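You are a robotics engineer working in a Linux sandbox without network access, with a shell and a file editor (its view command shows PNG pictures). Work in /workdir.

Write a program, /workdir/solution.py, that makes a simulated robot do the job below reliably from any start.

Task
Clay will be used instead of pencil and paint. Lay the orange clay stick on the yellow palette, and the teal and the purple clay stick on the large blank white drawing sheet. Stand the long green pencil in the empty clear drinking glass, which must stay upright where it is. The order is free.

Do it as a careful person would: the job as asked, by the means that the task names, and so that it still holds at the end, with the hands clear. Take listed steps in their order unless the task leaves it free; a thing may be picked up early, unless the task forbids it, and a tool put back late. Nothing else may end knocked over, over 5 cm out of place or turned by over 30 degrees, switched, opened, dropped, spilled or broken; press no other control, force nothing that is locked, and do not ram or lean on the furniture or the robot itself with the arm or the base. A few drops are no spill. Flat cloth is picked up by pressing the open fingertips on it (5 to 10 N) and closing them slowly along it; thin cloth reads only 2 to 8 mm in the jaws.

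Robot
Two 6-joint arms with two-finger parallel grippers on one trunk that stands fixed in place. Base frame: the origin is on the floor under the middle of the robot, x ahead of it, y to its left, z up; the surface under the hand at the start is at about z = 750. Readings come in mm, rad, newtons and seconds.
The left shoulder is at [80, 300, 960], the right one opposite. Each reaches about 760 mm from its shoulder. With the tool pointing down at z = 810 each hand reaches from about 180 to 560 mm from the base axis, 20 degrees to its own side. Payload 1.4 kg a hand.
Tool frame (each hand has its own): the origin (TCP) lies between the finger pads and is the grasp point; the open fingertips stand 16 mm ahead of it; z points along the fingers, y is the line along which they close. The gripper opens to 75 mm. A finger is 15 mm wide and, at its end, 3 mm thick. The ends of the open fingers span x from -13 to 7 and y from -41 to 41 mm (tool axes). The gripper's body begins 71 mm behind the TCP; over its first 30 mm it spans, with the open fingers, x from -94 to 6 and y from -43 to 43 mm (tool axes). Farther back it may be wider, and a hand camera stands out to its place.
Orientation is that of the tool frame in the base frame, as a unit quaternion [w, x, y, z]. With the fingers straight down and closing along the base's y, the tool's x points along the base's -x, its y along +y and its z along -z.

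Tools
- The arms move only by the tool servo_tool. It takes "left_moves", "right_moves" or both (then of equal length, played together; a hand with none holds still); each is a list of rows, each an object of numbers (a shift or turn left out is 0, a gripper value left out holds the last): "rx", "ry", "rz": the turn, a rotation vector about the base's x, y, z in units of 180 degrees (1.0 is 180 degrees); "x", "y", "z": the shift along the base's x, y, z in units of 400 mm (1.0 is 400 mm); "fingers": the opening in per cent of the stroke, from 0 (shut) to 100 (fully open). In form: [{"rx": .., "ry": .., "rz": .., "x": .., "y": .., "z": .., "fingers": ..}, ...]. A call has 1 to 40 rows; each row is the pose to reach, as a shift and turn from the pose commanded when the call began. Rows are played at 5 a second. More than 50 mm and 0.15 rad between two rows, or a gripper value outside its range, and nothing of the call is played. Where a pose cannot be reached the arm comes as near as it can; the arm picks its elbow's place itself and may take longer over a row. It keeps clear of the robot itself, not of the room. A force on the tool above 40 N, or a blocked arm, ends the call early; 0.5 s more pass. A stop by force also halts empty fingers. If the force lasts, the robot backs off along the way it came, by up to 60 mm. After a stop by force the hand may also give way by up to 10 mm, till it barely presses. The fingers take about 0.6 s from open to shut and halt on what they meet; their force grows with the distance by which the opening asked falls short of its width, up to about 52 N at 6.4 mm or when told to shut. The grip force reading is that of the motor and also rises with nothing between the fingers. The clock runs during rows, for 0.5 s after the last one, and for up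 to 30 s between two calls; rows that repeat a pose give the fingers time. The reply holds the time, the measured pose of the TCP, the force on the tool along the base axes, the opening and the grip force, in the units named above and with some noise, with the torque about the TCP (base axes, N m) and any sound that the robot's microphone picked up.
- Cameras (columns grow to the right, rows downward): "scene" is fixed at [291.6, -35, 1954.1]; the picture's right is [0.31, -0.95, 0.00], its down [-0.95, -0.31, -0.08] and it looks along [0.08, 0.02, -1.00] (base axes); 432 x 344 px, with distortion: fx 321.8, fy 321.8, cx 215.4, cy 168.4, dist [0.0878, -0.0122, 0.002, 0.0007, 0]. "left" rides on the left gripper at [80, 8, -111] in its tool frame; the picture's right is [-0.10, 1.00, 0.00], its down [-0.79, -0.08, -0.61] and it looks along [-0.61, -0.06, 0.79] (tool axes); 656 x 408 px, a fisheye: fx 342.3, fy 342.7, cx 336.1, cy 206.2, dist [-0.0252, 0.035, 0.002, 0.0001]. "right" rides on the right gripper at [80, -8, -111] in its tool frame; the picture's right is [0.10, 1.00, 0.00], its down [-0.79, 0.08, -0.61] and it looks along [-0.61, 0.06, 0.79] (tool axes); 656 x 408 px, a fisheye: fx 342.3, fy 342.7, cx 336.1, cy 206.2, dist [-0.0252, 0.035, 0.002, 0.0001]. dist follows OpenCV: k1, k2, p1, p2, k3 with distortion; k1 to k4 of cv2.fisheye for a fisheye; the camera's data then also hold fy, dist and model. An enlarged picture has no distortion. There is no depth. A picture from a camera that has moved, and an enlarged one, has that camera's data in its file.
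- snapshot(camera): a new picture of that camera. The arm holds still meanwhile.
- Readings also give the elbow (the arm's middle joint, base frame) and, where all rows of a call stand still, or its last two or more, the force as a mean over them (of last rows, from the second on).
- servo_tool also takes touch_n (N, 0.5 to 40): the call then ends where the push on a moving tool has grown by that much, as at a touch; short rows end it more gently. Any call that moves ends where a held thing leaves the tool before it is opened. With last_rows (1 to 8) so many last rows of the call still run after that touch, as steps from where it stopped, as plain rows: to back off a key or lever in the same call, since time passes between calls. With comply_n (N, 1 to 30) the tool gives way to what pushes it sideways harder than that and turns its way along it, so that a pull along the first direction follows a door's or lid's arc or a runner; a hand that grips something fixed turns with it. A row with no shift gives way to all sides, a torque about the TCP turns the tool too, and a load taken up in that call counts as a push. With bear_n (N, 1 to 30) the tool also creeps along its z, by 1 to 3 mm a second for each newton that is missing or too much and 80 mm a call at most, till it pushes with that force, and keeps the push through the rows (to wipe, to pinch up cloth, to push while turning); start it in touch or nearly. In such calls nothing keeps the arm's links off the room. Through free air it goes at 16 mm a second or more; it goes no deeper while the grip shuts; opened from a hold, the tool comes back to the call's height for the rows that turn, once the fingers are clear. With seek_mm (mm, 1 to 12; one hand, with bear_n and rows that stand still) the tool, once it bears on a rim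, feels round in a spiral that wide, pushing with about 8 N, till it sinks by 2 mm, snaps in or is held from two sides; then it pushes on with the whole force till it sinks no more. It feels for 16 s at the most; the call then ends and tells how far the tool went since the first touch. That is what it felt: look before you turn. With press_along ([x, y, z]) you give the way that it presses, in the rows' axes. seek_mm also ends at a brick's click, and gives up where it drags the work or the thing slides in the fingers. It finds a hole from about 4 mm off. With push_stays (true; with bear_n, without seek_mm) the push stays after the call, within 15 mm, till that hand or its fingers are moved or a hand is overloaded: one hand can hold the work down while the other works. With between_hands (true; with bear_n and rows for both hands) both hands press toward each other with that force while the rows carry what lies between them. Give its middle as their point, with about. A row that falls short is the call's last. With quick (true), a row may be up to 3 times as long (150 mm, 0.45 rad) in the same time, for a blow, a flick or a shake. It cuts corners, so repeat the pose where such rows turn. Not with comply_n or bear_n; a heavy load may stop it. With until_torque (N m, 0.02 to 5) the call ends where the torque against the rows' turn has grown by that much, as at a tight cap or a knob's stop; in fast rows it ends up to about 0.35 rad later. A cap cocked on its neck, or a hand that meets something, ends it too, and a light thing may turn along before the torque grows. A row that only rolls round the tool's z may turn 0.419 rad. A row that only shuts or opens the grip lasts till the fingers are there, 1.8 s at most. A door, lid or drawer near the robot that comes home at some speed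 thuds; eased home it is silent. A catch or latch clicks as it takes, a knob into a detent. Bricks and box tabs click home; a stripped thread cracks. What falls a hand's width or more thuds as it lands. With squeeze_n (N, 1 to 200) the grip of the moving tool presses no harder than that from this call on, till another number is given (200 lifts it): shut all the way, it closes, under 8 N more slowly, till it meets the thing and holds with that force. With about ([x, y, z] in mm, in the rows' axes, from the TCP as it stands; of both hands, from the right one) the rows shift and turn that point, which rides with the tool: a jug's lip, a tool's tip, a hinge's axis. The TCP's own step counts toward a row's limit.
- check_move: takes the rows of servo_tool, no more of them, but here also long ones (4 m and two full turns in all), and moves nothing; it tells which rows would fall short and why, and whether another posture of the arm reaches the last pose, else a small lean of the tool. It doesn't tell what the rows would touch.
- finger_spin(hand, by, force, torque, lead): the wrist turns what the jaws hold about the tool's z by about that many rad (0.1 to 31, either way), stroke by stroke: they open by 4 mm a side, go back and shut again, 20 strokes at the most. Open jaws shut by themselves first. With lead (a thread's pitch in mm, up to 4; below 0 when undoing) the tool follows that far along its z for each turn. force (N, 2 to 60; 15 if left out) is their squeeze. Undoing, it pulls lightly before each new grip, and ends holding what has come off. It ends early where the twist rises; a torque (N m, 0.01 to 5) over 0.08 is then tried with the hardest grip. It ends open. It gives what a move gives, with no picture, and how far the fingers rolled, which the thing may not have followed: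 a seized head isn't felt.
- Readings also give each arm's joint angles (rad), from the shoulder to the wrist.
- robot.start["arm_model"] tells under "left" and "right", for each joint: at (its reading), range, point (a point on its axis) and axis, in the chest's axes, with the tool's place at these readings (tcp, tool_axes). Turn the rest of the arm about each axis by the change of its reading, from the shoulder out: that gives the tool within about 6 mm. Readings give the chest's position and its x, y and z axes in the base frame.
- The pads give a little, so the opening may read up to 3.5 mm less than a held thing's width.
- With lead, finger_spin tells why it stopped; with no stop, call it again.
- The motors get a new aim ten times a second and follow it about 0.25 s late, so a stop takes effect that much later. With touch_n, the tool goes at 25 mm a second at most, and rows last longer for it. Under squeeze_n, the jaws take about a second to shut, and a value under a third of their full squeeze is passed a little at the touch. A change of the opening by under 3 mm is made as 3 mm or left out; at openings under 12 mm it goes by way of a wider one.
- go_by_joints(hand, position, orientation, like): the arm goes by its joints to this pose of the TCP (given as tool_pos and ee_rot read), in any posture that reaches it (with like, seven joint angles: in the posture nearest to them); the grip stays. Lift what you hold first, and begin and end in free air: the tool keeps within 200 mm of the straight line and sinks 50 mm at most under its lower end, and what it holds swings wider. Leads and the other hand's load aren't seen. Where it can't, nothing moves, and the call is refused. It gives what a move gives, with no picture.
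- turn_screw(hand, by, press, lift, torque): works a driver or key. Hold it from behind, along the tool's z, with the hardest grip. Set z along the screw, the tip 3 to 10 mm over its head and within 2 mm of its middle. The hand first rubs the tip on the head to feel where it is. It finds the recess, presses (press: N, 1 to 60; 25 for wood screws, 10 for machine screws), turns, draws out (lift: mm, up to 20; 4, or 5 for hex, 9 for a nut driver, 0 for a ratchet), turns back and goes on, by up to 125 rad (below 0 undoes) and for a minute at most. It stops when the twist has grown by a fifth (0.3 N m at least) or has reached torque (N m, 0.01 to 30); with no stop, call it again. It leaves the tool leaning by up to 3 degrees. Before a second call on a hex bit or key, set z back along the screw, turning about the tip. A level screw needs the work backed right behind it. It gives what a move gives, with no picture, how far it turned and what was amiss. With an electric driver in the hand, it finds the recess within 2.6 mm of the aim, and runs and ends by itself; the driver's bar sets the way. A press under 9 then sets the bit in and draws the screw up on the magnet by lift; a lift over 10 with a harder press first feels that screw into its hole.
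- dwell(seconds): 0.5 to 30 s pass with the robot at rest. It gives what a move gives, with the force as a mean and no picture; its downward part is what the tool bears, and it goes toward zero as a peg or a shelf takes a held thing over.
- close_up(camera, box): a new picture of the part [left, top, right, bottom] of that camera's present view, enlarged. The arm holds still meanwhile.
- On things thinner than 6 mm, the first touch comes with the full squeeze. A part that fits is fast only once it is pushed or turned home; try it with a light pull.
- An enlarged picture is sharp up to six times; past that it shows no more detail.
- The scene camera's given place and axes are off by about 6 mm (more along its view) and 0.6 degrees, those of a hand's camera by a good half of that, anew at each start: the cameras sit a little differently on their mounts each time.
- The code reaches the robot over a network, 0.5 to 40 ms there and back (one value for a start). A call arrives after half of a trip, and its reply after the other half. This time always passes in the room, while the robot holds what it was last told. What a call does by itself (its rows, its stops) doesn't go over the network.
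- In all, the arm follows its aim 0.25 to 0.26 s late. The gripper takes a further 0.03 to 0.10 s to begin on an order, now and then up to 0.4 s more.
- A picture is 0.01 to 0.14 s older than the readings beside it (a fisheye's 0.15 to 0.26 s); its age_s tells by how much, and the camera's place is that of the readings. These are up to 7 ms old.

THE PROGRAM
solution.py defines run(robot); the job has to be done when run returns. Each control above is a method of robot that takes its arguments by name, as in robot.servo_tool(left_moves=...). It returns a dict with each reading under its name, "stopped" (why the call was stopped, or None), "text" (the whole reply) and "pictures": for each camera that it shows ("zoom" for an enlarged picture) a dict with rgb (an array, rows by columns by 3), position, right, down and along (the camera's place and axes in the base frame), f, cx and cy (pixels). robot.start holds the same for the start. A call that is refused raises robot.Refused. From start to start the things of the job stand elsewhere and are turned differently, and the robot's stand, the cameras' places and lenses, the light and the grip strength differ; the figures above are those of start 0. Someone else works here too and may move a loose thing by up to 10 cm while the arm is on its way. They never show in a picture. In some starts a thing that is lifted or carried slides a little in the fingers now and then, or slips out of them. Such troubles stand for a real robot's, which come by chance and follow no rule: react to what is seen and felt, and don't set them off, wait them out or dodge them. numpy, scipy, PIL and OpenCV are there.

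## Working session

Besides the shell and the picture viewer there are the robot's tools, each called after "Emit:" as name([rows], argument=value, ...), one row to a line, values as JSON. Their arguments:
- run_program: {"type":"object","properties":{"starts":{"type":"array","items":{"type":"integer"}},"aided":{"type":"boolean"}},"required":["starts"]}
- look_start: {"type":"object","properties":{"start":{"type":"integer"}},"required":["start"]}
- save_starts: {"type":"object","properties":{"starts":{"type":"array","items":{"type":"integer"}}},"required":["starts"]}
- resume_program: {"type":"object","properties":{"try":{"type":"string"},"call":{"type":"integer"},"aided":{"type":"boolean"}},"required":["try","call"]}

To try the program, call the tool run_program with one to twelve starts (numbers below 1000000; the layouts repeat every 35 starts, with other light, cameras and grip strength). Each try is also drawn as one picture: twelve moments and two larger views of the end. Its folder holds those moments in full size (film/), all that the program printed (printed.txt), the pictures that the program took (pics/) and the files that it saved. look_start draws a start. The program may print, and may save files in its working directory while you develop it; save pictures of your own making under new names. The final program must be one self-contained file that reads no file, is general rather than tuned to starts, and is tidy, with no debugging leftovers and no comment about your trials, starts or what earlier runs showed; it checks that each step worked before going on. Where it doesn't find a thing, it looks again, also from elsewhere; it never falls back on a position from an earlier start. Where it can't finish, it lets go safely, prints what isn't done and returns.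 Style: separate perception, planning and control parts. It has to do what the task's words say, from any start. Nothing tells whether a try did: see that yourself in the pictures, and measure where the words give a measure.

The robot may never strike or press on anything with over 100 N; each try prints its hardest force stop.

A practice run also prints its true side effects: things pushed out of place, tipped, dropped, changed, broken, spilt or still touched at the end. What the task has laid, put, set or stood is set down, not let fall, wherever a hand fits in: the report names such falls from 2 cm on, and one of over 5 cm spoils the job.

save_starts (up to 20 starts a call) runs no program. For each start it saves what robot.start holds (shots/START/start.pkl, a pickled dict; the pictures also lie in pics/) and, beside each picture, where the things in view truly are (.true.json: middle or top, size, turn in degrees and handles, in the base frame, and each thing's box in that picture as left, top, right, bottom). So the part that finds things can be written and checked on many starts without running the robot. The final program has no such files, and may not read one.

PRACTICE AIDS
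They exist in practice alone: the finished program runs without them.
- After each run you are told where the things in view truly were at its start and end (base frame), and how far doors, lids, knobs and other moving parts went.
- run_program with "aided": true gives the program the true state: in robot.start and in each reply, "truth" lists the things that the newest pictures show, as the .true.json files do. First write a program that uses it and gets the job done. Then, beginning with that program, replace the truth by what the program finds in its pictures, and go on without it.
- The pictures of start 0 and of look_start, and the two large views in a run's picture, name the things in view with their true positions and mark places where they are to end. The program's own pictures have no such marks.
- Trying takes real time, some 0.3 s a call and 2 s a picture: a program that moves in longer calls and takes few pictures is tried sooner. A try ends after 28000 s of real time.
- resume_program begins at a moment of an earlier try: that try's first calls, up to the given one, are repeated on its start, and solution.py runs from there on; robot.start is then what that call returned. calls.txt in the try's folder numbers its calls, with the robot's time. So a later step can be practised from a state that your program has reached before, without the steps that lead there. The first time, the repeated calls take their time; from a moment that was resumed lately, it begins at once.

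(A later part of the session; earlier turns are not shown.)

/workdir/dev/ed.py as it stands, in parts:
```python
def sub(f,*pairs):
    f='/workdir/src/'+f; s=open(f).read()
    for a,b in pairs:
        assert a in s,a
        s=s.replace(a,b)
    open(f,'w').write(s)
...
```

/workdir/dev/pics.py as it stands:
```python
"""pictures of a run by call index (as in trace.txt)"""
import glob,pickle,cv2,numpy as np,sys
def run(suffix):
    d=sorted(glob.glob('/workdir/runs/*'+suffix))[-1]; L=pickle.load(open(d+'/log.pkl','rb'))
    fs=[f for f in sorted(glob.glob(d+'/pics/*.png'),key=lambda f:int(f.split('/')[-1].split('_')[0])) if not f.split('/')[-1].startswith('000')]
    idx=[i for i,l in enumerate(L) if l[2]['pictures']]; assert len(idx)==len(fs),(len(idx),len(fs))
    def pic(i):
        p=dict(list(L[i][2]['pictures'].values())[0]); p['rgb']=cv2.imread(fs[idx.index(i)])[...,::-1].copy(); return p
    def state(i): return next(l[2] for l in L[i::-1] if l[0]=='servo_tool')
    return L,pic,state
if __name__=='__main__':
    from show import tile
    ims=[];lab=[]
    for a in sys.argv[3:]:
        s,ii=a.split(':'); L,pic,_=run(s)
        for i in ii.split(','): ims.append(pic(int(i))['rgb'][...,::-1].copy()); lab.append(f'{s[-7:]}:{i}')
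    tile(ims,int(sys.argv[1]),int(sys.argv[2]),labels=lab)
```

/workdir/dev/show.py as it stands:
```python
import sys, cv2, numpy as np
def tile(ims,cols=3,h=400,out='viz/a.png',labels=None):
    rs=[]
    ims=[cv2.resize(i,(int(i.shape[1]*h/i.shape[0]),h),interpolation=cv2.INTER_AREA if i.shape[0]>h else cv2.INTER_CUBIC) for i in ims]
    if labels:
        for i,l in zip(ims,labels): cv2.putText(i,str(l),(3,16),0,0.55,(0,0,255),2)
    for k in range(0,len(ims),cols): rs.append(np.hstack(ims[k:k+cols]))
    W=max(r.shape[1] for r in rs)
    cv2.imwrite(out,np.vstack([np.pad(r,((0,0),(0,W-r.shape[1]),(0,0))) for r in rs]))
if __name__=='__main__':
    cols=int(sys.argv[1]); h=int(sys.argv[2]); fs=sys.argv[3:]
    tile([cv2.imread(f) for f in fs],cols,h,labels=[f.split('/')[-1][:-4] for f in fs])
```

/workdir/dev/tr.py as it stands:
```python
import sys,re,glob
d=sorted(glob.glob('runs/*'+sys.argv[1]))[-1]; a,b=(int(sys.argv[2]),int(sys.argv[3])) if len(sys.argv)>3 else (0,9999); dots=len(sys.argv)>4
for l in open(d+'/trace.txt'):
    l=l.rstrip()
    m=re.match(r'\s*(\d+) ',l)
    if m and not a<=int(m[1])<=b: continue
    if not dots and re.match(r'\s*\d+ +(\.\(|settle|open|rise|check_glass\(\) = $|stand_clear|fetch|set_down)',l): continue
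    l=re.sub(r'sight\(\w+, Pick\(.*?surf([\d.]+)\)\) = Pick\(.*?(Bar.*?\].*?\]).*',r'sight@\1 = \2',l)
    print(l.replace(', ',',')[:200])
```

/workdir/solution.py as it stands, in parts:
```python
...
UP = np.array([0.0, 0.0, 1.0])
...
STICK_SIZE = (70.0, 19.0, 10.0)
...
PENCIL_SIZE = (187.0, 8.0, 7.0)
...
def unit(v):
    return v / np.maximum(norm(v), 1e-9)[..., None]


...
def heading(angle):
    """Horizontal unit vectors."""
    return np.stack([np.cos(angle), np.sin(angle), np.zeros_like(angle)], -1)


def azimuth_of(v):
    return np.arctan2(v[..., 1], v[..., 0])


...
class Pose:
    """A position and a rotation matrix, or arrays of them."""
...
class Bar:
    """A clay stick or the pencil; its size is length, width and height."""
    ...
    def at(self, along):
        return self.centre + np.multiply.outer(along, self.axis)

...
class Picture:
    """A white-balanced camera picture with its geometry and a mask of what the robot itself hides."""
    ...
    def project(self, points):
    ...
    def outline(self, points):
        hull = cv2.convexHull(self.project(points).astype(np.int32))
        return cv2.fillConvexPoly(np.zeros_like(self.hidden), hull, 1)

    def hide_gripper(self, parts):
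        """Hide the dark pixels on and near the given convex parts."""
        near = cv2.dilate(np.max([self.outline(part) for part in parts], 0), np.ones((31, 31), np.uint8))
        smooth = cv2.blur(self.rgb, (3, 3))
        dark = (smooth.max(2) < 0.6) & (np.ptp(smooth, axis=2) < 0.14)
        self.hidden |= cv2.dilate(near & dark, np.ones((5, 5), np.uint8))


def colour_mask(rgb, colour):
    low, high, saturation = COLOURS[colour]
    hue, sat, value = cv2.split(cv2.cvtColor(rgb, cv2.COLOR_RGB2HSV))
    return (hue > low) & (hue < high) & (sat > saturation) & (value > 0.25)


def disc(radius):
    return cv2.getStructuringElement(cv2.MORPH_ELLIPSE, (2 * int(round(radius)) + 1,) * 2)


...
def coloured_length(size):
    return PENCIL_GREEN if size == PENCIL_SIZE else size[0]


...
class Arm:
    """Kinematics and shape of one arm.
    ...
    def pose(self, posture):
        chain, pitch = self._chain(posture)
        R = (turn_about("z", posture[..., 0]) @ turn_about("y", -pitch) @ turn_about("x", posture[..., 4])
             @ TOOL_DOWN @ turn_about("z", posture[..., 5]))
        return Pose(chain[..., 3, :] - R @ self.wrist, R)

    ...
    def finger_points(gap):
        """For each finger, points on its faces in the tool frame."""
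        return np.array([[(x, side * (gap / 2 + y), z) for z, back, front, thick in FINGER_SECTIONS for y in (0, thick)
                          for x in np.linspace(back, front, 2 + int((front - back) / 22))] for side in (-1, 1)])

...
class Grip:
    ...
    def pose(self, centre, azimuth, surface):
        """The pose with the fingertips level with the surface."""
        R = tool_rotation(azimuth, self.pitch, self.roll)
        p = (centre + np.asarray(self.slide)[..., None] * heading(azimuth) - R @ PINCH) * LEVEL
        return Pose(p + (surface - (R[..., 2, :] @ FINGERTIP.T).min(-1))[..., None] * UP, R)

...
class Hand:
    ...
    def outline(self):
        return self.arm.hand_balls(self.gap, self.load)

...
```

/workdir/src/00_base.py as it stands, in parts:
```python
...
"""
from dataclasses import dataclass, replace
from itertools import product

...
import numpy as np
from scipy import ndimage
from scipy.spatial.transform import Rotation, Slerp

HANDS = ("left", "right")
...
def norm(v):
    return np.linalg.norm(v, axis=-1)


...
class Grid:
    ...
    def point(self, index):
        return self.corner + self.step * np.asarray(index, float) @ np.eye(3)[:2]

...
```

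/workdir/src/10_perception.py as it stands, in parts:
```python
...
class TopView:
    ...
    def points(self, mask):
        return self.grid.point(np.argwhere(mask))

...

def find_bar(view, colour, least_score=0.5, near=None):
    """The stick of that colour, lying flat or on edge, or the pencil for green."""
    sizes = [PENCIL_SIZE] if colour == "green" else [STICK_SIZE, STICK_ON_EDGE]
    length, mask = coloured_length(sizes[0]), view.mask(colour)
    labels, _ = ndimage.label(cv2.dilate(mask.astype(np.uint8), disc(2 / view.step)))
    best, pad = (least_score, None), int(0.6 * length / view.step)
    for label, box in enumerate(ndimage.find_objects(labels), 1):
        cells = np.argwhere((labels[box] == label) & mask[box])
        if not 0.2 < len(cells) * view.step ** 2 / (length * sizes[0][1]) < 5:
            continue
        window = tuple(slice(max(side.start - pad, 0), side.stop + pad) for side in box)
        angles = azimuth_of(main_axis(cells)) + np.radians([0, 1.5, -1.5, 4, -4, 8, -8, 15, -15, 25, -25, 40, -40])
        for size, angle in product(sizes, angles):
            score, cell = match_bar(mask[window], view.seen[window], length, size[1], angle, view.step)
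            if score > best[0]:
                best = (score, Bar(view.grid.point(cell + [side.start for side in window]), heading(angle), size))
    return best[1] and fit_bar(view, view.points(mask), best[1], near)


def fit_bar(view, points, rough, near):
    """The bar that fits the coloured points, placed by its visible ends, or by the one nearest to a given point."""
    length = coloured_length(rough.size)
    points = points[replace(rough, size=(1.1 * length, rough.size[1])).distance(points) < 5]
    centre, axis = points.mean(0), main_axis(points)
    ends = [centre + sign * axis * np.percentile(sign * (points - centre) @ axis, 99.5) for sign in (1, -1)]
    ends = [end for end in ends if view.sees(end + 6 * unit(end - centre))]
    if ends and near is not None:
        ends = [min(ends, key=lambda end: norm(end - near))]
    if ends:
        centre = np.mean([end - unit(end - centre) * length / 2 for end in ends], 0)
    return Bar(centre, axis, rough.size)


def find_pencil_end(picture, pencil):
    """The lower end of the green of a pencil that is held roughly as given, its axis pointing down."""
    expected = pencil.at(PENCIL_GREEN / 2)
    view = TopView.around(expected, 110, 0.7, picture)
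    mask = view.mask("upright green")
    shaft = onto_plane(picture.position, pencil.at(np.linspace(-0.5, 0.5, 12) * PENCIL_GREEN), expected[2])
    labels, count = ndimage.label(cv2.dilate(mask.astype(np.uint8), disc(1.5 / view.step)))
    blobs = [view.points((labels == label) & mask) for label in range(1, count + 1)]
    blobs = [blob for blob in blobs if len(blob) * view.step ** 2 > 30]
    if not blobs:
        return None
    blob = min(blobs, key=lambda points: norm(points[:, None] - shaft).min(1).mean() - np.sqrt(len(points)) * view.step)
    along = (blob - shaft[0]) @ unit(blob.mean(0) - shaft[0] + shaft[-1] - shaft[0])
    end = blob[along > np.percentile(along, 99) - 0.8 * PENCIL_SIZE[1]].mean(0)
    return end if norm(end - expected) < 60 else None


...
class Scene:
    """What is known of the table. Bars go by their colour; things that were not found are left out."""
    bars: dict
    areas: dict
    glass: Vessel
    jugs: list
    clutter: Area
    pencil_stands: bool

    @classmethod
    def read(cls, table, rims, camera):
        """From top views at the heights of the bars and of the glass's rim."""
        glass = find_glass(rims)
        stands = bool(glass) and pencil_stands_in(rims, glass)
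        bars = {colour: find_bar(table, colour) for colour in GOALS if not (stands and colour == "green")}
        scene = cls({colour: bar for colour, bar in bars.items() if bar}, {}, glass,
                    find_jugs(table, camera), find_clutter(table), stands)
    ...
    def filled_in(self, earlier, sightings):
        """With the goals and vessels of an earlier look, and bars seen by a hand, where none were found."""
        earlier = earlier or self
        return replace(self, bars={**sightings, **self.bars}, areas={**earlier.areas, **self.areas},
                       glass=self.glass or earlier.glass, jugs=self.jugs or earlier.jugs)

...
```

```bash
cd /workdir
cat > dev/t_fit.py <<'E'
import sys,re,glob; sys.path[:0]=['/workdir','/workdir/dev']
import numpy as np,cv2
from solution import *
from pics import run
from show import tile
from scipy.optimize import least_squares
def hull_points(bar):
    across=unit(np.cross(UP,bar.axis)); up=np.cross(bar.axis,across)
    if bar.size==PENCIL_SIZE:
        a=np.arange(8)*np.pi/4; cut=np.stack([np.cos(a),np.sin(a)],-1)
    else: cut=np.array([[1,.8],[.9,1],[-.9,1],[-1,.8],[-1,-.8],[-.9,-1],[.9,-1],[1,-.8]])
    cut=cut*np.array(bar.size[1:])/2@np.array([across,up])
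    return (bar.at(np.linspace(-.5,.5,3)*coloured_length(bar.size))[:,None]+cut).reshape(-1,3)
def fit(picture,colour,bar,slide,sz=4):
    mask=colour_mask(cv2.blur(picture.rgb,(3,3)),colour)&(picture.hidden==0)
    exp=picture.outline(hull_points(bar))
    near=cv2.dilate(exp,disc(30))>0
    labels,n=ndimage.label(cv2.morphologyEx((mask&near).astype(np.uint8),cv2.MORPH_OPEN,disc(1)))
    if not n: return None
    blob=labels==1+np.bincount(labels.ravel(),cv2.blur(exp.astype(np.float32),(31,31)).ravel())[1:].argmax()
    px=np.argwhere(blob)[:,::-1]
    dirs=heading(np.arange(24)*np.pi/12)[:,:2]
    ext=px[(px@dirs.T).argmax(0)]; obs=(ext*dirs).sum(-1)+0.5
    cutoff=cv2.dilate(np.pad(picture.hidden|~near,1,constant_values=1).astype(np.uint8),disc(3))[1:-1,1:-1][ext[:,1],ext[:,0]]>0
    az=azimuth_of(bar.axis); piv=bar.at(slide)
    def mk(v):
        ax=unit(heading(az+v[3])+v[4]*UP); return Bar(piv+v[:3]-slide*ax,ax,bar.size)
    sig=np.array([25,25,sz,.3,.06,1.])
    def res(u):
        v=u*sig
        d=(picture.project(hull_points(mk(v)))@dirs.T).max(0)+v[5]-obs
        return np.r_[np.where(cutoff,np.minimum(d,0),d)/2.5,u]
    r=least_squares(res,np.zeros(6),loss='soft_l1',f_scale=1.5)
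    v=r.x*sig
    return mk(v),v,np.sqrt((r.fun[:24]**2).mean())*2.5,blob,cutoff.sum()
if __name__=='__main__':
  ims=[];lab=[]
  for s in sys.argv[1:]:
    s,_,lim=s.partition(':'); L,pic,state=run(s); d=sorted(glob.glob('/workdir/runs/*'+s))[-1]; n=0
    for l in open(d+'/trace.txt'):
        m=re.match(r'\s*(\d+) +sight\((\w+), Pick\((\w+),.*?Bar(\[.*?\])(\[.*?\]),s(\S+) p(\S+) .*surf([\d.]+)\)\)(.*)',l)
        if not m: continue
        n+=1
        if lim and n>int(lim): break
        i=int(m[1]); h=m[2]; col=m[3]; size=PENCIL_SIZE if col=='green' else STICK_SIZE
        c=np.array(eval(m[4])); c[2]=float(m[8])+size[2]/2; bar=Bar(c,unit(np.array(eval(m[5]))),size)
        st=state(i); w,x,y,z=st[h+'_ee_rot']; pose=Pose(np.array(st[h+'_tool_pos']),Rotation.from_quat([x,y,z,w]).as_matrix())
        P=Picture(pic(i)); P.hide_gripper([pose.p+f@pose.R.T for f in Arm.finger_points(st[h+'_finger_gap'])])
        r=fit(P,col,bar,float(m[6]))
        if r is None: print(s,i,'none'); continue
        b,v,rms,blob,nc=r; old=re.search(r'Bar(\[.*?\])',m[9]); g=b.at(float(m[6]))
        print(s[-7:],i,col,'p',m[7],'z',pose.p[2],'prior',m[8],'->',np.round(b.centre[:2],1),'surf %.1f az %.1f slope %.1f swell %.1f rms %.1f cut %d'%(g[2]-size[2]/2,np.degrees(azimuth_of(b.axis)),np.degrees(v[4]),v[5],rms,nc),'old',old and old[1][:13])
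        im=pic(i)['rgb'][...,::-1].copy()
        cv2.drawContours(im,cv2.findContours(blob.astype(np.uint8),0,1)[0],-1,(0,0,255),1)
        cv2.drawContours(im,cv2.findContours(P.outline(hull_points(b)),0,1)[0],-1,(255,0,0),1)
        ims.append(im[20:280,220:450]); lab.append(f'{s[-2:]}:{i}')
  tile(ims[:36],9,200,labels=lab[:36])
E
python dev/t_fit.py 006_start3 007_start21:11 007_start34:12
```

```text
_start3 15 purple p 12 z 850.0 prior 750.0 -> [517.1 278.8] surf 746.4 az -40.6 slope -5.0 swell -0.6 rms 0.4 cut 0 old [515.7, 280.0
_start3 22 purple p 12 z 793.2 prior 750.0 -> [517.4 275.2] surf 746.8 az -40.9 slope -5.0 swell -0.4 rms 0.3 cut 0 old [515.5, 276.8
_start3 36 purple p 12 z 765.0 prior 747.5 -> [518.  274.6] surf 744.6 az -40.8 slope -5.0 swell -0.4 rms 0.4 cut 0 old [516.3, 276.2
_start3 72 orange p 12 z 849.9 prior 750.0 -> [ 466.1 -208.4] surf 747.3 az -45.9 slope -3.5 swell -0.5 rms 0.4 cut 0 old [465.3, -207.
_start3 77 orange p 12 z 791.2 prior 750.0 -> [ 467.6 -208.1] surf 747.5 az -44.8 slope -4.0 swell -0.3 rms 0.3 cut 0 old [466.6, -207.
_start3 88 orange p 12 z 764.5 prior 747.0 -> [ 470.  -209.7] surf 746.3 az -44.4 slope -3.3 swell -0.2 rms 0.5 cut 0 old [470.6, -209.
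_start3 120 teal p 32 z 841.8 prior 750.0 -> [585.8  21.8] surf 747.1 az -39.9 slope -5.6 swell -0.8 rms 0.3 cut 0 old [583.0, 24.0,
_start3 125 teal p 32 z 792.5 prior 750.0 -> [588.4  18.4] surf 746.3 az -39.7 slope -4.4 swell -0.8 rms 0.5 cut 0 old [584.7, 21.9,
_start3 136 teal p 32 z 764.4 prior 746.6 -> [589.9  16. ] surf 744.2 az -39.5 slope -3.8 swell -0.6 rms 0.7 cut 0 old [587.8, 18.8,
_start3 169 green p 0 z 853.2 prior 750.0 -> [459.7 -31.8] surf 749.8 az -137.3 slope -0.2 swell -0.3 rms 0.3 cut 12 old [462.6, -36.3
_start3 174 green p 0 z 788.6 prior 750.0 -> [466.9 -38.2] surf 749.7 az -143.3 slope -0.2 swell -0.2 rms 0.3 cut 12 old [464.0, -36.1
_start3 182 green p 0 z 772.0 prior 755.3 -> [469. -36.] surf 754.7 az -143.2 slope -0.2 swell -0.4 rms 0.4 cut 12 old [466.1, -34.0
start21 14 purple p 12 z 852.5 prior 750.0 -> [560.5 308.9] surf 751.4 az -37.4 slope 1.3 swell 0.3 rms 0.3 cut 12 old [561.9, 307.0
start21 18 purple p 12 z 795.6 prior 750.0 -> [553.9 307.4] surf 751.3 az -37.7 slope 0.7 swell 0.3 rms 0.3 cut 0 old [555.8, 305.5
start21 27 purple p 12 z 768.5 prior 750.8 -> [552.3 309.4] surf 753.1 az -37.2 slope 1.0 swell 0.3 rms 0.3 cut 0 old [556.0, 306.0
start21 59 teal p 40 z 837.6 prior 750.0 -> [638.   32.4] surf 755.6 az -37.9 slope 4.5 swell 0.8 rms 0.5 cut 0 old [639.6, 29.9,
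start21 71 teal p 40 z 836.2 prior 750.0 -> [636.1  34.9] surf 753.6 az -38.1 slope 5.0 swell 0.7 rms 0.4 cut 0 old [635.6, 34.5,
start21 75 teal p 40 z 791.0 prior 750.0 -> [621.6  45.2] surf 759.1 az -37.5 slope 2.3 swell 0.4 rms 0.7 cut 0 old [628.2, 38.2,
start21 83 teal p 40 z 777.1 prior 758.8 -> [619.3  48.9] surf 761.4 az -37.5 slope 1.5 swell 0.1 rms 0.7 cut 1 old [618.1, 50.4,
start21 88 teal p 40 z 786.8 prior 750.0 -> [625.   46.3] surf 761.6 az -37.2 slope 2.4 swell 0.5 rms 0.6 cut 0 old [637.9, 36.2,
start21 101 teal p 40 z 837.0 prior 750.0 -> [636.8  33.2] surf 754.4 az -38.0 slope 5.2 swell 0.9 rms 0.5 cut 0 old [637.1, 32.3,
start21 105 teal p 40 z 791.6 prior 750.0 -> [621.9  44.6] surf 759.0 az -37.6 slope 2.4 swell 0.3 rms 0.8 cut 0 old [628.3, 38.4,
start21 114 teal p 40 z 776.9 prior 758.9 -> [618.5  49.1] surf 761.4 az -37.4 slope 1.5 swell 0.0 rms 0.7 cut 1 old [616.6, 51.1,
start34 16 purple p -12 z 850.3 prior 750.0 -> [156.8 634.1] surf 750.9 az 1.8 slope 0.4 swell 0.2 rms 0.3 cut 11 old [157.5, 634.8
start34 20 purple p -12 z 795.5 prior 750.0 -> [152.6 631. ] surf 751.1 az 2.1 slope -0.1 swell 0.3 rms 0.4 cut 0 old [154.2, 630.8
start34 28 purple p -12 z 772.7 prior 753.4 -> [153.3 628.6] surf 753.3 az 2.1 slope -0.9 swell 0.2 rms 0.6 cut 0 old [154.6, 628.6
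start34 54 orange p 12 z 847.6 prior 750.0 -> [487.1 239.6] surf 751.2 az 1.8 slope 1.4 swell 0.1 rms 0.3 cut 8 old [489.7, 239.6
start34 64 orange p 12 z 852.9 prior 750.0 -> [488.4 240.3] surf 750.8 az 2.3 slope 1.3 swell 0.1 rms 0.4 cut 0 old [490.3, 240.2
start34 68 orange p 12 z 790.9 prior 750.0 -> [481.4 239.3] surf 751.3 az 2.0 slope 1.9 swell 0.2 rms 0.3 cut 0 old [484.9, 239.2
start34 77 orange p 12 z 769.0 prior 751.2 -> [478.6 238. ] surf 752.0 az 1.7 slope 1.5 swell -0.0 rms 0.4 cut 1 old [482.6, 238.0
start34 104 teal p 40 z 832.2 prior 750.0 -> [407.3 500.7] surf 751.8 az 3.5 slope 3.0 swell 0.4 rms 0.4 cut 11 old [406.3, 500.7
start34 117 teal p 40 z 832.2 prior 750.0 -> [401.7 501.1] surf 750.8 az 4.1 slope 2.0 swell 0.3 rms 0.7 cut 0 old [400.4, 500.5
start34 121 teal p 40 z 787.4 prior 750.0 -> [399.6 494.3] surf 752.3 az 3.5 slope 2.4 swell 0.1 rms 0.8 cut 0 old [398.7, 493.2
start34 129 teal p 40 z 777.5 prior 759.4 -> [391.3 493.5] surf 755.5 az 3.3 slope 1.5 swell -0.6 rms 1.2 cut 0 old [398.1, 494.4
start34 160 green p 32 z 841.9 prior 750.0 -> [505.3 273.1] surf 750.8 az -2.5 slope 1.1 swell -0.5 rms 0.5 cut 0 old [504.2, 273.1
```

View /workdir/viz/a.png

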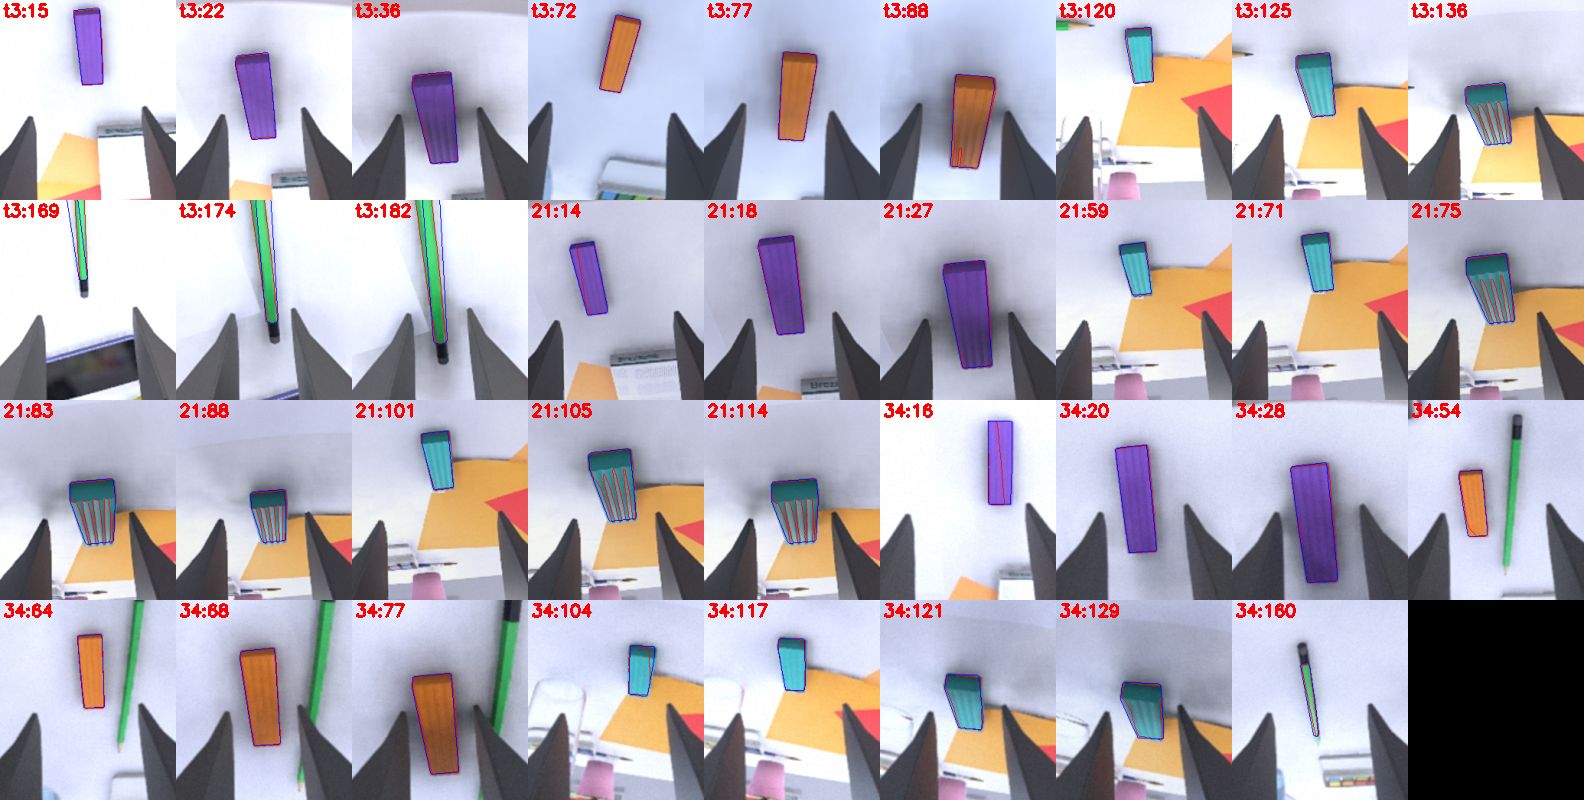

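```bash
cd /workdir && python dev/tr.py 007_start34 116 135 d | cut -c1-150; python - <<'E'
import sys; sys.path[:0]=['/workdir','/workdir/dev']
from pics import run
L,pic,state=run('007_start21')
for t in L[75][2].get('truth',[]): print(t)
E
```

```text
116   .(path->P[335.6,502.3,831.9]tilt41) =  err[0.7,0.9,0.3] at z832.2 F[0.4,0.0,4.2] gap 57.0
117  sight@750.0 = Bar[400.4,500.5,755.0][1.0,0.05,0.0]
118  check_glass() =
119  open(37.0) =  gap 38.0
120  settle(P[366.0,500.8,789.3]tilt41,4)
120   .(P[366.0,500.8,789.3]tilt41,8.0) =  err[-1.9,-2.7,-1.9] at z787.4 F[-3.3,-4.8,1.6] gap 38.0
121  sight@750.0 = Bar[398.7,493.2,755.0][1.0,0.04,0.0]
122  touch_down(P[373.4,493.1,766.6]tilt41,4.5)
122   settle(P[373.4,493.1,776.6]tilt41,3.5)
122    .(P[373.4,493.1,776.6]tilt41,8.0) =  err[-0.3,0.2,1.4] at z778.0 F[-0.8,0.6,1.2] gap 38.0
123   .(P[373.2,493.2,775.0]tilt40,8.0) =  err[-0.1,0.2,2.5] at z777.5 F[-3.4,-2.6,4.6] gap 37.8
124   .(P[373.1,493.4,774.5]tilt40,8.0) =  err[0.1,0.1,2.5] at z777.0 F[-5.5,-3.2,8.3] gap 37.8
125   .(P[373.2,493.5,774.0]tilt40,8.0) =  err[0.0,0.1,2.6] at z776.6 F[-6.5,-2.7,10.8] gap 37.8
126   .(P[373.2,493.6,773.6]tilt40,8.0) =  err[-0.2,-0.1,2.7] at z776.3 F[-8.2,-2.8,13.0] gap 37.6
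127   .(P[373.0,493.5,773.3]tilt41,8.0) =  err[0.0,0.1,2.7] at z776.0 F[-9.2,-3.4,15.1] gap 37.6
128   .(P[373.0,493.6,789.0]tilt41,8.0) =  err[0.5,0.2,-11.5] at z777.5 F[-4.3,-0.5,4.3] gap 37.8
129   = 9.4
129  sight@759.4 = Bar[398.1,494.4,764.4][1.0,0.04,-0.0]
130  recalibrate([-8.2,-5.5,9.4]) =
130  rise_to(777.0) =
130  grip(Bar[-11.9,0.0,25.3][-0.77,0.0,0.64]) =  gap 17.6 F 3.9
132  settle(P[376.0,495.2,817.0]tilt41,7)
132   .(P[376.0,495.2,817.0]tilt41,8.0) =  err[-4.1,-3.4,-8.7] at z808.3 F[0.1,0.3,-2.3] gap 17.6
133   .(P[376.0,495.2,817.0]tilt41,8.0) =  err[-0.5,0.5,-0.5] at z816.5 F[0.2,-0.2,-2.8] gap 17.6
134 lay_stick(left)
134  travel(left,P[266.8,366.6,798.8]tilt40)
134   .(path->P[375.5,495.7,830.0]tilt41) =  err[0.6,1.0,1.0] at z831.0 F[-0.5,-0.5,-4.2] gap 17.6
135   .(path->P[266.8,366.6,830.0]tilt40) =  err[4.0,1.5,3.1] at z833.1 F[3.6,-1.2,-1.5] gap 17.6
{'name': 'clay stick', 'centre': [509.0, -170.0, 755.0], 'corners': [[489.0, -140.0, 755.0], [476.0, -155.0, 755.0], [529.0, -199.0, 755.0], [542.0, -185.0, 755.0]], 'top_z': 759.0}
{'name': 'paint palette', 'centre': [322.0, -284.0, 756.0], 'size': [178.0, 214.0, 12.0], 'yaw': 8.0, 'tilt': 0, 'foot_top_z': [750.0, 762.0]}
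{'name': 'clay stick', 'centre': [622.0, 57.0, 755.0], 'corners': [[601.0, 86.0, 755.0], [589.0, 71.0, 755.0], [643.0, 27.0, 755.0], [655.0, 42.0, 755.0]], 'top_z': 760.0}
{'name': 'drawing sheet', 'centre': [440.0, 128.0, 750.0], 'corners': [[454.0, 309.0, 750.0], [265.0, 80.0, 750.0], [426.0, -54.0, 750.0], [616.0, 175.0, 750.0]], 'top_z': 750.0, 'own_corners': [[616.0, 175.0, 750.0], [454.0, 309.0, 750.0], [265.0, 80.0, 750.0], [426.0, -54.0, 750.0]], 'lies_open': 1.0}
{'name': 'clay stick', 'centre': [485.0, 178.0, 755.0], 'corners': [[461.0, 205.0, 755.0], [450.0, 188.0, 755.0], [509.0, 151.0, 755.0], [520.0, 168.0, 755.0]], 'top_z': 760.0}
{'name': 'pencil', 'centre': [400.0, -69.0, 753.0], 'size': [187.0, 8.0, 7.0], 'yaw': 141.0, 'tilt': 0, 'foot_top_z': [750.0, 757.0]}
{'name': 'water glass', 'centre': [543.0, -117.0, 816.0], 'size': [62.0, 60.0, 132.0], 'yaw': -49.0, 'tilt': 0, 'foot_top_z': [750.0, 882.0]}
{'name': 'paper sheet', 'centre': [810.0, 80.0, 751.0], 'corners': [[629.0, 65.0, 755.0], [762.0, -96.0, 750.0], [991.0, 94.0, 750.0], [857.0, 255.0, 751.0]], 'top_z': 755.0, 'own_corners': [[991.0, 94.0, 750.0], [857.0, 255.0, 751.0], [629.0, 65.0, 755.0], [762.0, -96.0, 750.0]], 'lies_open': 1.0}
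{'name': 'pale paper sheet', 'centre': [792.0, 176.0, 750.0], 'corners': [[614.0, 212.0, 750.0], [699.0, 20.0, 750.0], [971.0, 140.0, 750.0], [885.0, 332.0, 750.0]], 'top_z': 751.0, 'own_corners': [[971.0, 140.0, 750.0], [885.0, 332.0, 750.0], [614.0, 212.0, 750.0], [699.0, 20.0, 750.0]], 'lies_open': 1.0}
{'name': 'paper sheet', 'centre': [838.0, 18.0, 750.0], 'corners': [[656.0, 12.0, 750.0], [783.0, -155.0, 750.0], [1020.0, 24.0, 750.0], [893.0, 191.0, 751.0]], 'top_z': 751.0, 'own_corners': [[1020.0, 24.0, 750.0], [893.0, 191.0, 751.0], [656.0, 12.0, 750.0], [783.0, -155.0, 750.0]], 'lies_open': 1.0}
{'name': 'paper sheet', 'centre': [823.0, 182.0, 750.0], 'corners': [[644.0, 214.0, 750.0], [733.0, 24.0, 750.0], [1002.0, 149.0, 750.0], [914.0, 340.0, 750.0]], 'top_z': 750.0, 'own_corners': [[1002.0, 149.0, 750.0], [914.0, 340.0, 750.0], [644.0, 214.0, 750.0], [733.0, 24.0, 750.0]], 'lies_open': 1.0}
{'name': 'modelling clay box', 'centre': [752.0, 266.0, 760.0], 'size': [159.0, 183.0, 18.0], 'yaw': 140.0, 'tilt': 0, 'foot_top_z': [750.0, 769.0]}
{'name': 'clay tray', 'centre': [752.0, 266.0, 754.0], 'handles': [[831.0, 238.0, 762.0]], 'moves': 'slides', 'axis': [0.77, -0.64, 0.01], 'now': -0.0, 'shut_open': [0.0, 150.0]}
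{'name': 'clay box flap', 'centre': [813.0, 215.0, 759.0], 'handles': [[814.0, 215.0, 757.0]], 'moves': 'turns', 'axis': [-0.64, -0.77, 0.0], 'pivot': [814.0, 215.0, 769.0], 'now': 0.0, 'shut_open': [0.0, 170.0]}
{'name': 'paper sheet', 'centre': [879.0, 112.0, 751.0], 'corners': [[751.0, 240.0, 751.0], [715.0, 33.0, 751.0], [1008.0, -17.0, 750.0], [1044.0, 190.0, 750.0]], 'top_z': 752.0, 'own_corners': [[1008.0, -17.0, 750.0], [1044.0, 190.0, 750.0], [751.0, 240.0, 751.0], [715.0, 33.0, 751.0]], 'lies_open': 1.0}
{'name': 'phone volume button', 'centre': [285.0, -120.0, 754.0], 'moves': 'slides', 'axis': [0.62, 0.79, 0.0], 'now': -0.0, 'shut_open': [0.0, 1.0]}
```

```bash
cd /workdir && cat dev/ed.py && python - <<'E'
import sys; sys.path.insert(0,'dev')
from ed import sub,cut
sub('00_base.py',
("from scipy import ndimage\n","from scipy import ndimage\nfrom scipy.optimize import least_squares\n"),
("from dataclasses import dataclass, replace\n","from collections import Counter\nfrom dataclasses import dataclass, field, replace\n"))
sub('10_perception.py',
("def find_bar(view, colour, least_score=0.5, near=None):","def find_bar(view, colour, least_score=0.5):"),
("fit_bar(view, view.points(mask), best[1], near)","fit_bar(view, view.points(mask), best[1])"),
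('''def fit_bar(view, points, rough, near):
    """The bar that fits the coloured points, placed by its visible ends, or by the one nearest to a given point."""''',
'''def fit_bar(view, points, rough):
    """The bar that fits the coloured points, placed by its visible ends."""'''),
('''    if ends and near is not None:
        ends = [min(ends, key=lambda end: norm(end - near))]
''',''),
('''def find_pencil_end(picture, pencil):''','''def coloured_corners(bar):
    """Points on the edges of the bar's coloured part; the pencil is round, the sticks' edges are blunt."""
    angles = (np.arange(8) + 0.5) * np.pi / 4
    section = np.clip(heading(angles)[:, :2] * (1.05 if bar.size == PENCIL_SIZE else 2.2), -1, 1) * bar.size[1:] / 2
    across = unit(np.cross(UP, bar.axis))
    rings = bar.at(np.linspace(-0.5, 0.5, 5) * coloured_length(bar.size))
    return (rings[:, None] + section @ [across, np.cross(bar.axis, across)]).reshape(-1, 3)


def patch_extent(picture, colour, expected):
    """Directions, how far the coloured patch near the expected outline reaches in them, and where it is cut off."""
    near = cv2.dilate(expected, disc(30)) > picture.hidden
    mask = colour_mask(cv2.blur(picture.rgb, (3, 3)), colour) & near
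    labels, count = ndimage.label(cv2.morphologyEx(mask.astype(np.uint8), cv2.MORPH_OPEN, disc(1)))
    votes = np.bincount(labels.ravel(), cv2.blur(expected.astype(np.float32), (31, 31)).ravel() + 0.01)
    pixels = np.argwhere(labels == 1 + votes[1:].argmax())[:, ::-1] if count else []
    if len(pixels) < 0.2 * (expected > picture.hidden).sum() + 30:
        return None
    corners = cv2.approxPolyDP(cv2.convexHull(pixels.astype(np.int32)), 1.0, True)[:, 0]
    sides = np.roll(corners, -1, 0) - corners
    long = norm(sides) > 25
    all_round = heading(np.arange(24) * np.pi / 12)[:, :2]
    directions = np.vstack([all_round, unit(sides[long] @ [[0, -1], [1, 0]])])
    touched = np.vstack([pixels[(pixels @ all_round.T).argmax(0)], (corners + sides // 2)[long]])
    room = cv2.distanceTransform(np.pad(near, 1).astype(np.uint8), cv2.DIST_L2, 3)[1:-1, 1:-1]
    return directions, (pixels @ directions.T).max(0) + 0.5, room[touched[:, 1], touched[:, 0]] < 4


def fit_outline(picture, colour, bar, along):
    """The bar as a hand's camera shows it from close by, or None if no patch near the given bar has its outline.

    The hand's true tilt and height are not well known, so the bar may lie higher and aslant to that camera.
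    The result is levelled about the point that lies so far along its axis.
    """
    extent = patch_extent(picture, colour, picture.outline(coloured_corners(bar)))
    if not extent:
        return None
    directions, reach, cut_off = extent
    spread = np.array([25.0, 25.0, 5.0, 0.3, 0.06, 1.0])

    def changed(shift, yaw, slope):
        axis = unit(heading(azimuth_of(bar.axis) + yaw) + slope * UP)
        return Bar(bar.at(along) + shift - along * axis, axis, bar.size)

    def misses(values):
        *shift, yaw, slope, blur = values * spread
        excess = (picture.project(coloured_corners(changed(shift, yaw, slope))) @ directions.T).max(0) + blur - reach
        return np.r_[np.where(cut_off, np.minimum(excess, 0), excess) / 2.5, values]

    best = least_squares(misses, np.zeros(len(spread)), loss="soft_l1", f_scale=1.5)
    *shift, yaw, _, _ = best.x * spread
    return changed(shift, yaw, 0.0) if (best.fun ** 2).sum() < 45 else None


def find_pencil_end(picture, pencil):'''),
('''    bars: dict
    areas: dict
    glass: Vessel
    jugs: list
    clutter: Area
    pencil_stands: bool
''','''    bars: dict = field(default_factory=dict)
    areas: dict = field(default_factory=dict)
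    glass: Vessel = None
    jugs: tuple = ()
    clutter: Area = None
    pencil_stands: bool = False
'''),
("        earlier = earlier or self\n",""),
)
E
sed -n '/def parking_poses/,/def lookouts/p' src/21_planning.py >/dev/null; cat dev/fake.py | head -50; cat dev/t_plan.py
```

```text
def sub(f,*pairs):
    f='/workdir/src/'+f; s=open(f).read()
    for a,b in pairs:
        assert a in s,a
        s=s.replace(a,b)
    open(f,'w').write(s)
def cut(f,a,b,new):
    f='/workdir/src/'+f; s=open(f).read(); i=s.index(a); j=s.index(b,i) if b else len(s); open(f,'w').write(s[:i]+new+s[j:])
"""Scene from the truth (offline)."""
import numpy as np,pickle,cv2
from data import truth
def bar_of(S,a):
    if 'corners' in a:
        c=np.array(a['corners']); d=max((c[1]-c[0],c[3]-c[0]),key=np.linalg.norm); return S.Bar(np.array(a['centre']),S.unit(d*S.LEVEL),S.STICK_SIZE)
    return S.Bar(np.array(a['centre']),S.heading(np.radians(a['yaw'])),S.PENCIL_SIZE)
def scene(S,T):
    grid=S.Grid(np.array([100.,-600,750]),2.5); P=grid.point(np.moveaxis(np.indices((304,544)),0,-1))
    bars={c:bar_of(S,T[k]) for c,k in (('orange','orange'),('teal','teal'),('purple','purple'),('green','pencil'))}
    sh=bar_of(S,T['drawing sheet']); sh=S.replace(sh,size=S.SHEET_SIZE)
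    pal=92-S.norm((P-T['paint palette']['centre'])[...,:2])
    ph=S.Bar(np.array(T['mobile phone']['centre']),S.heading(np.radians(T['mobile phone']['yaw'])),(153,71))
    g=S.Vessel(np.array(T['water glass']['centre'])*S.LEVEL+750*S.UP,31.,132.,.04)
    jugs=[S.Vessel(np.array(T['water jug']['centre'])*S.LEVEL+750*S.UP,90.,130.)] if 'water jug' in T else []
    return S.Scene(bars,{'palette':S.Area(S.Grid(np.array([100.,-600,762]),2.5),pal-5),'sheet':S.Area(grid,-sh.distance(P))},g,jugs,S.Area(grid,np.maximum(pal,-ph.distance(P))),False)
def setup(S,s):
    st=pickle.load(open(f'shots/{s%35}/start.pkl','rb')); A={h:S.Arm(st,h) for h in S.HANDS}
    return st,A,np.array(st['pictures']['scene']['position'])
def planners(S,A,cam,sc):
    out={}
    for h,o in (('left','right'),('right','left')):
        a=A[o]; p=S.Pose(a.base+[180,0,985],S.TOOL_DOWN)
        out[h]=S.Planner(A[h],a.balls(a.posture(p),S.HAND_HULL),cam,sc)
    return out
import sys,time; sys.path.insert(0,'dev')
import lib,fake,numpy as np
from data import truth
S=lib.load()
for s in eval(sys.argv[1]):
    st,A,cam=fake.setup(S,s); sc=fake.scene(S,truth(s)); P=fake.planners(S,A,cam,sc); o=[]; t0=time.time()
    for c in S.GOALS:
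        best=None
        for h in S.HANDS:
            best=P[h].best_pick(c,best.cost if best else np.inf) or best
        if best: g=best.grip; o.append(f"{c[:2]}:{best.hand[0]} {best.cost:4.1f} c{best.clearance:2.0f} p{np.degrees(g.pitch):.0f} r{np.degrees(g.roll):.0f} s{g.slide:.0f} o{g.opening:.0f}".ljust(34))
        else: o.append((c[:2]+' NONE').ljust(34))
    print(f'{s:2}',''.join(o),round(time.time()-t0,1))
```

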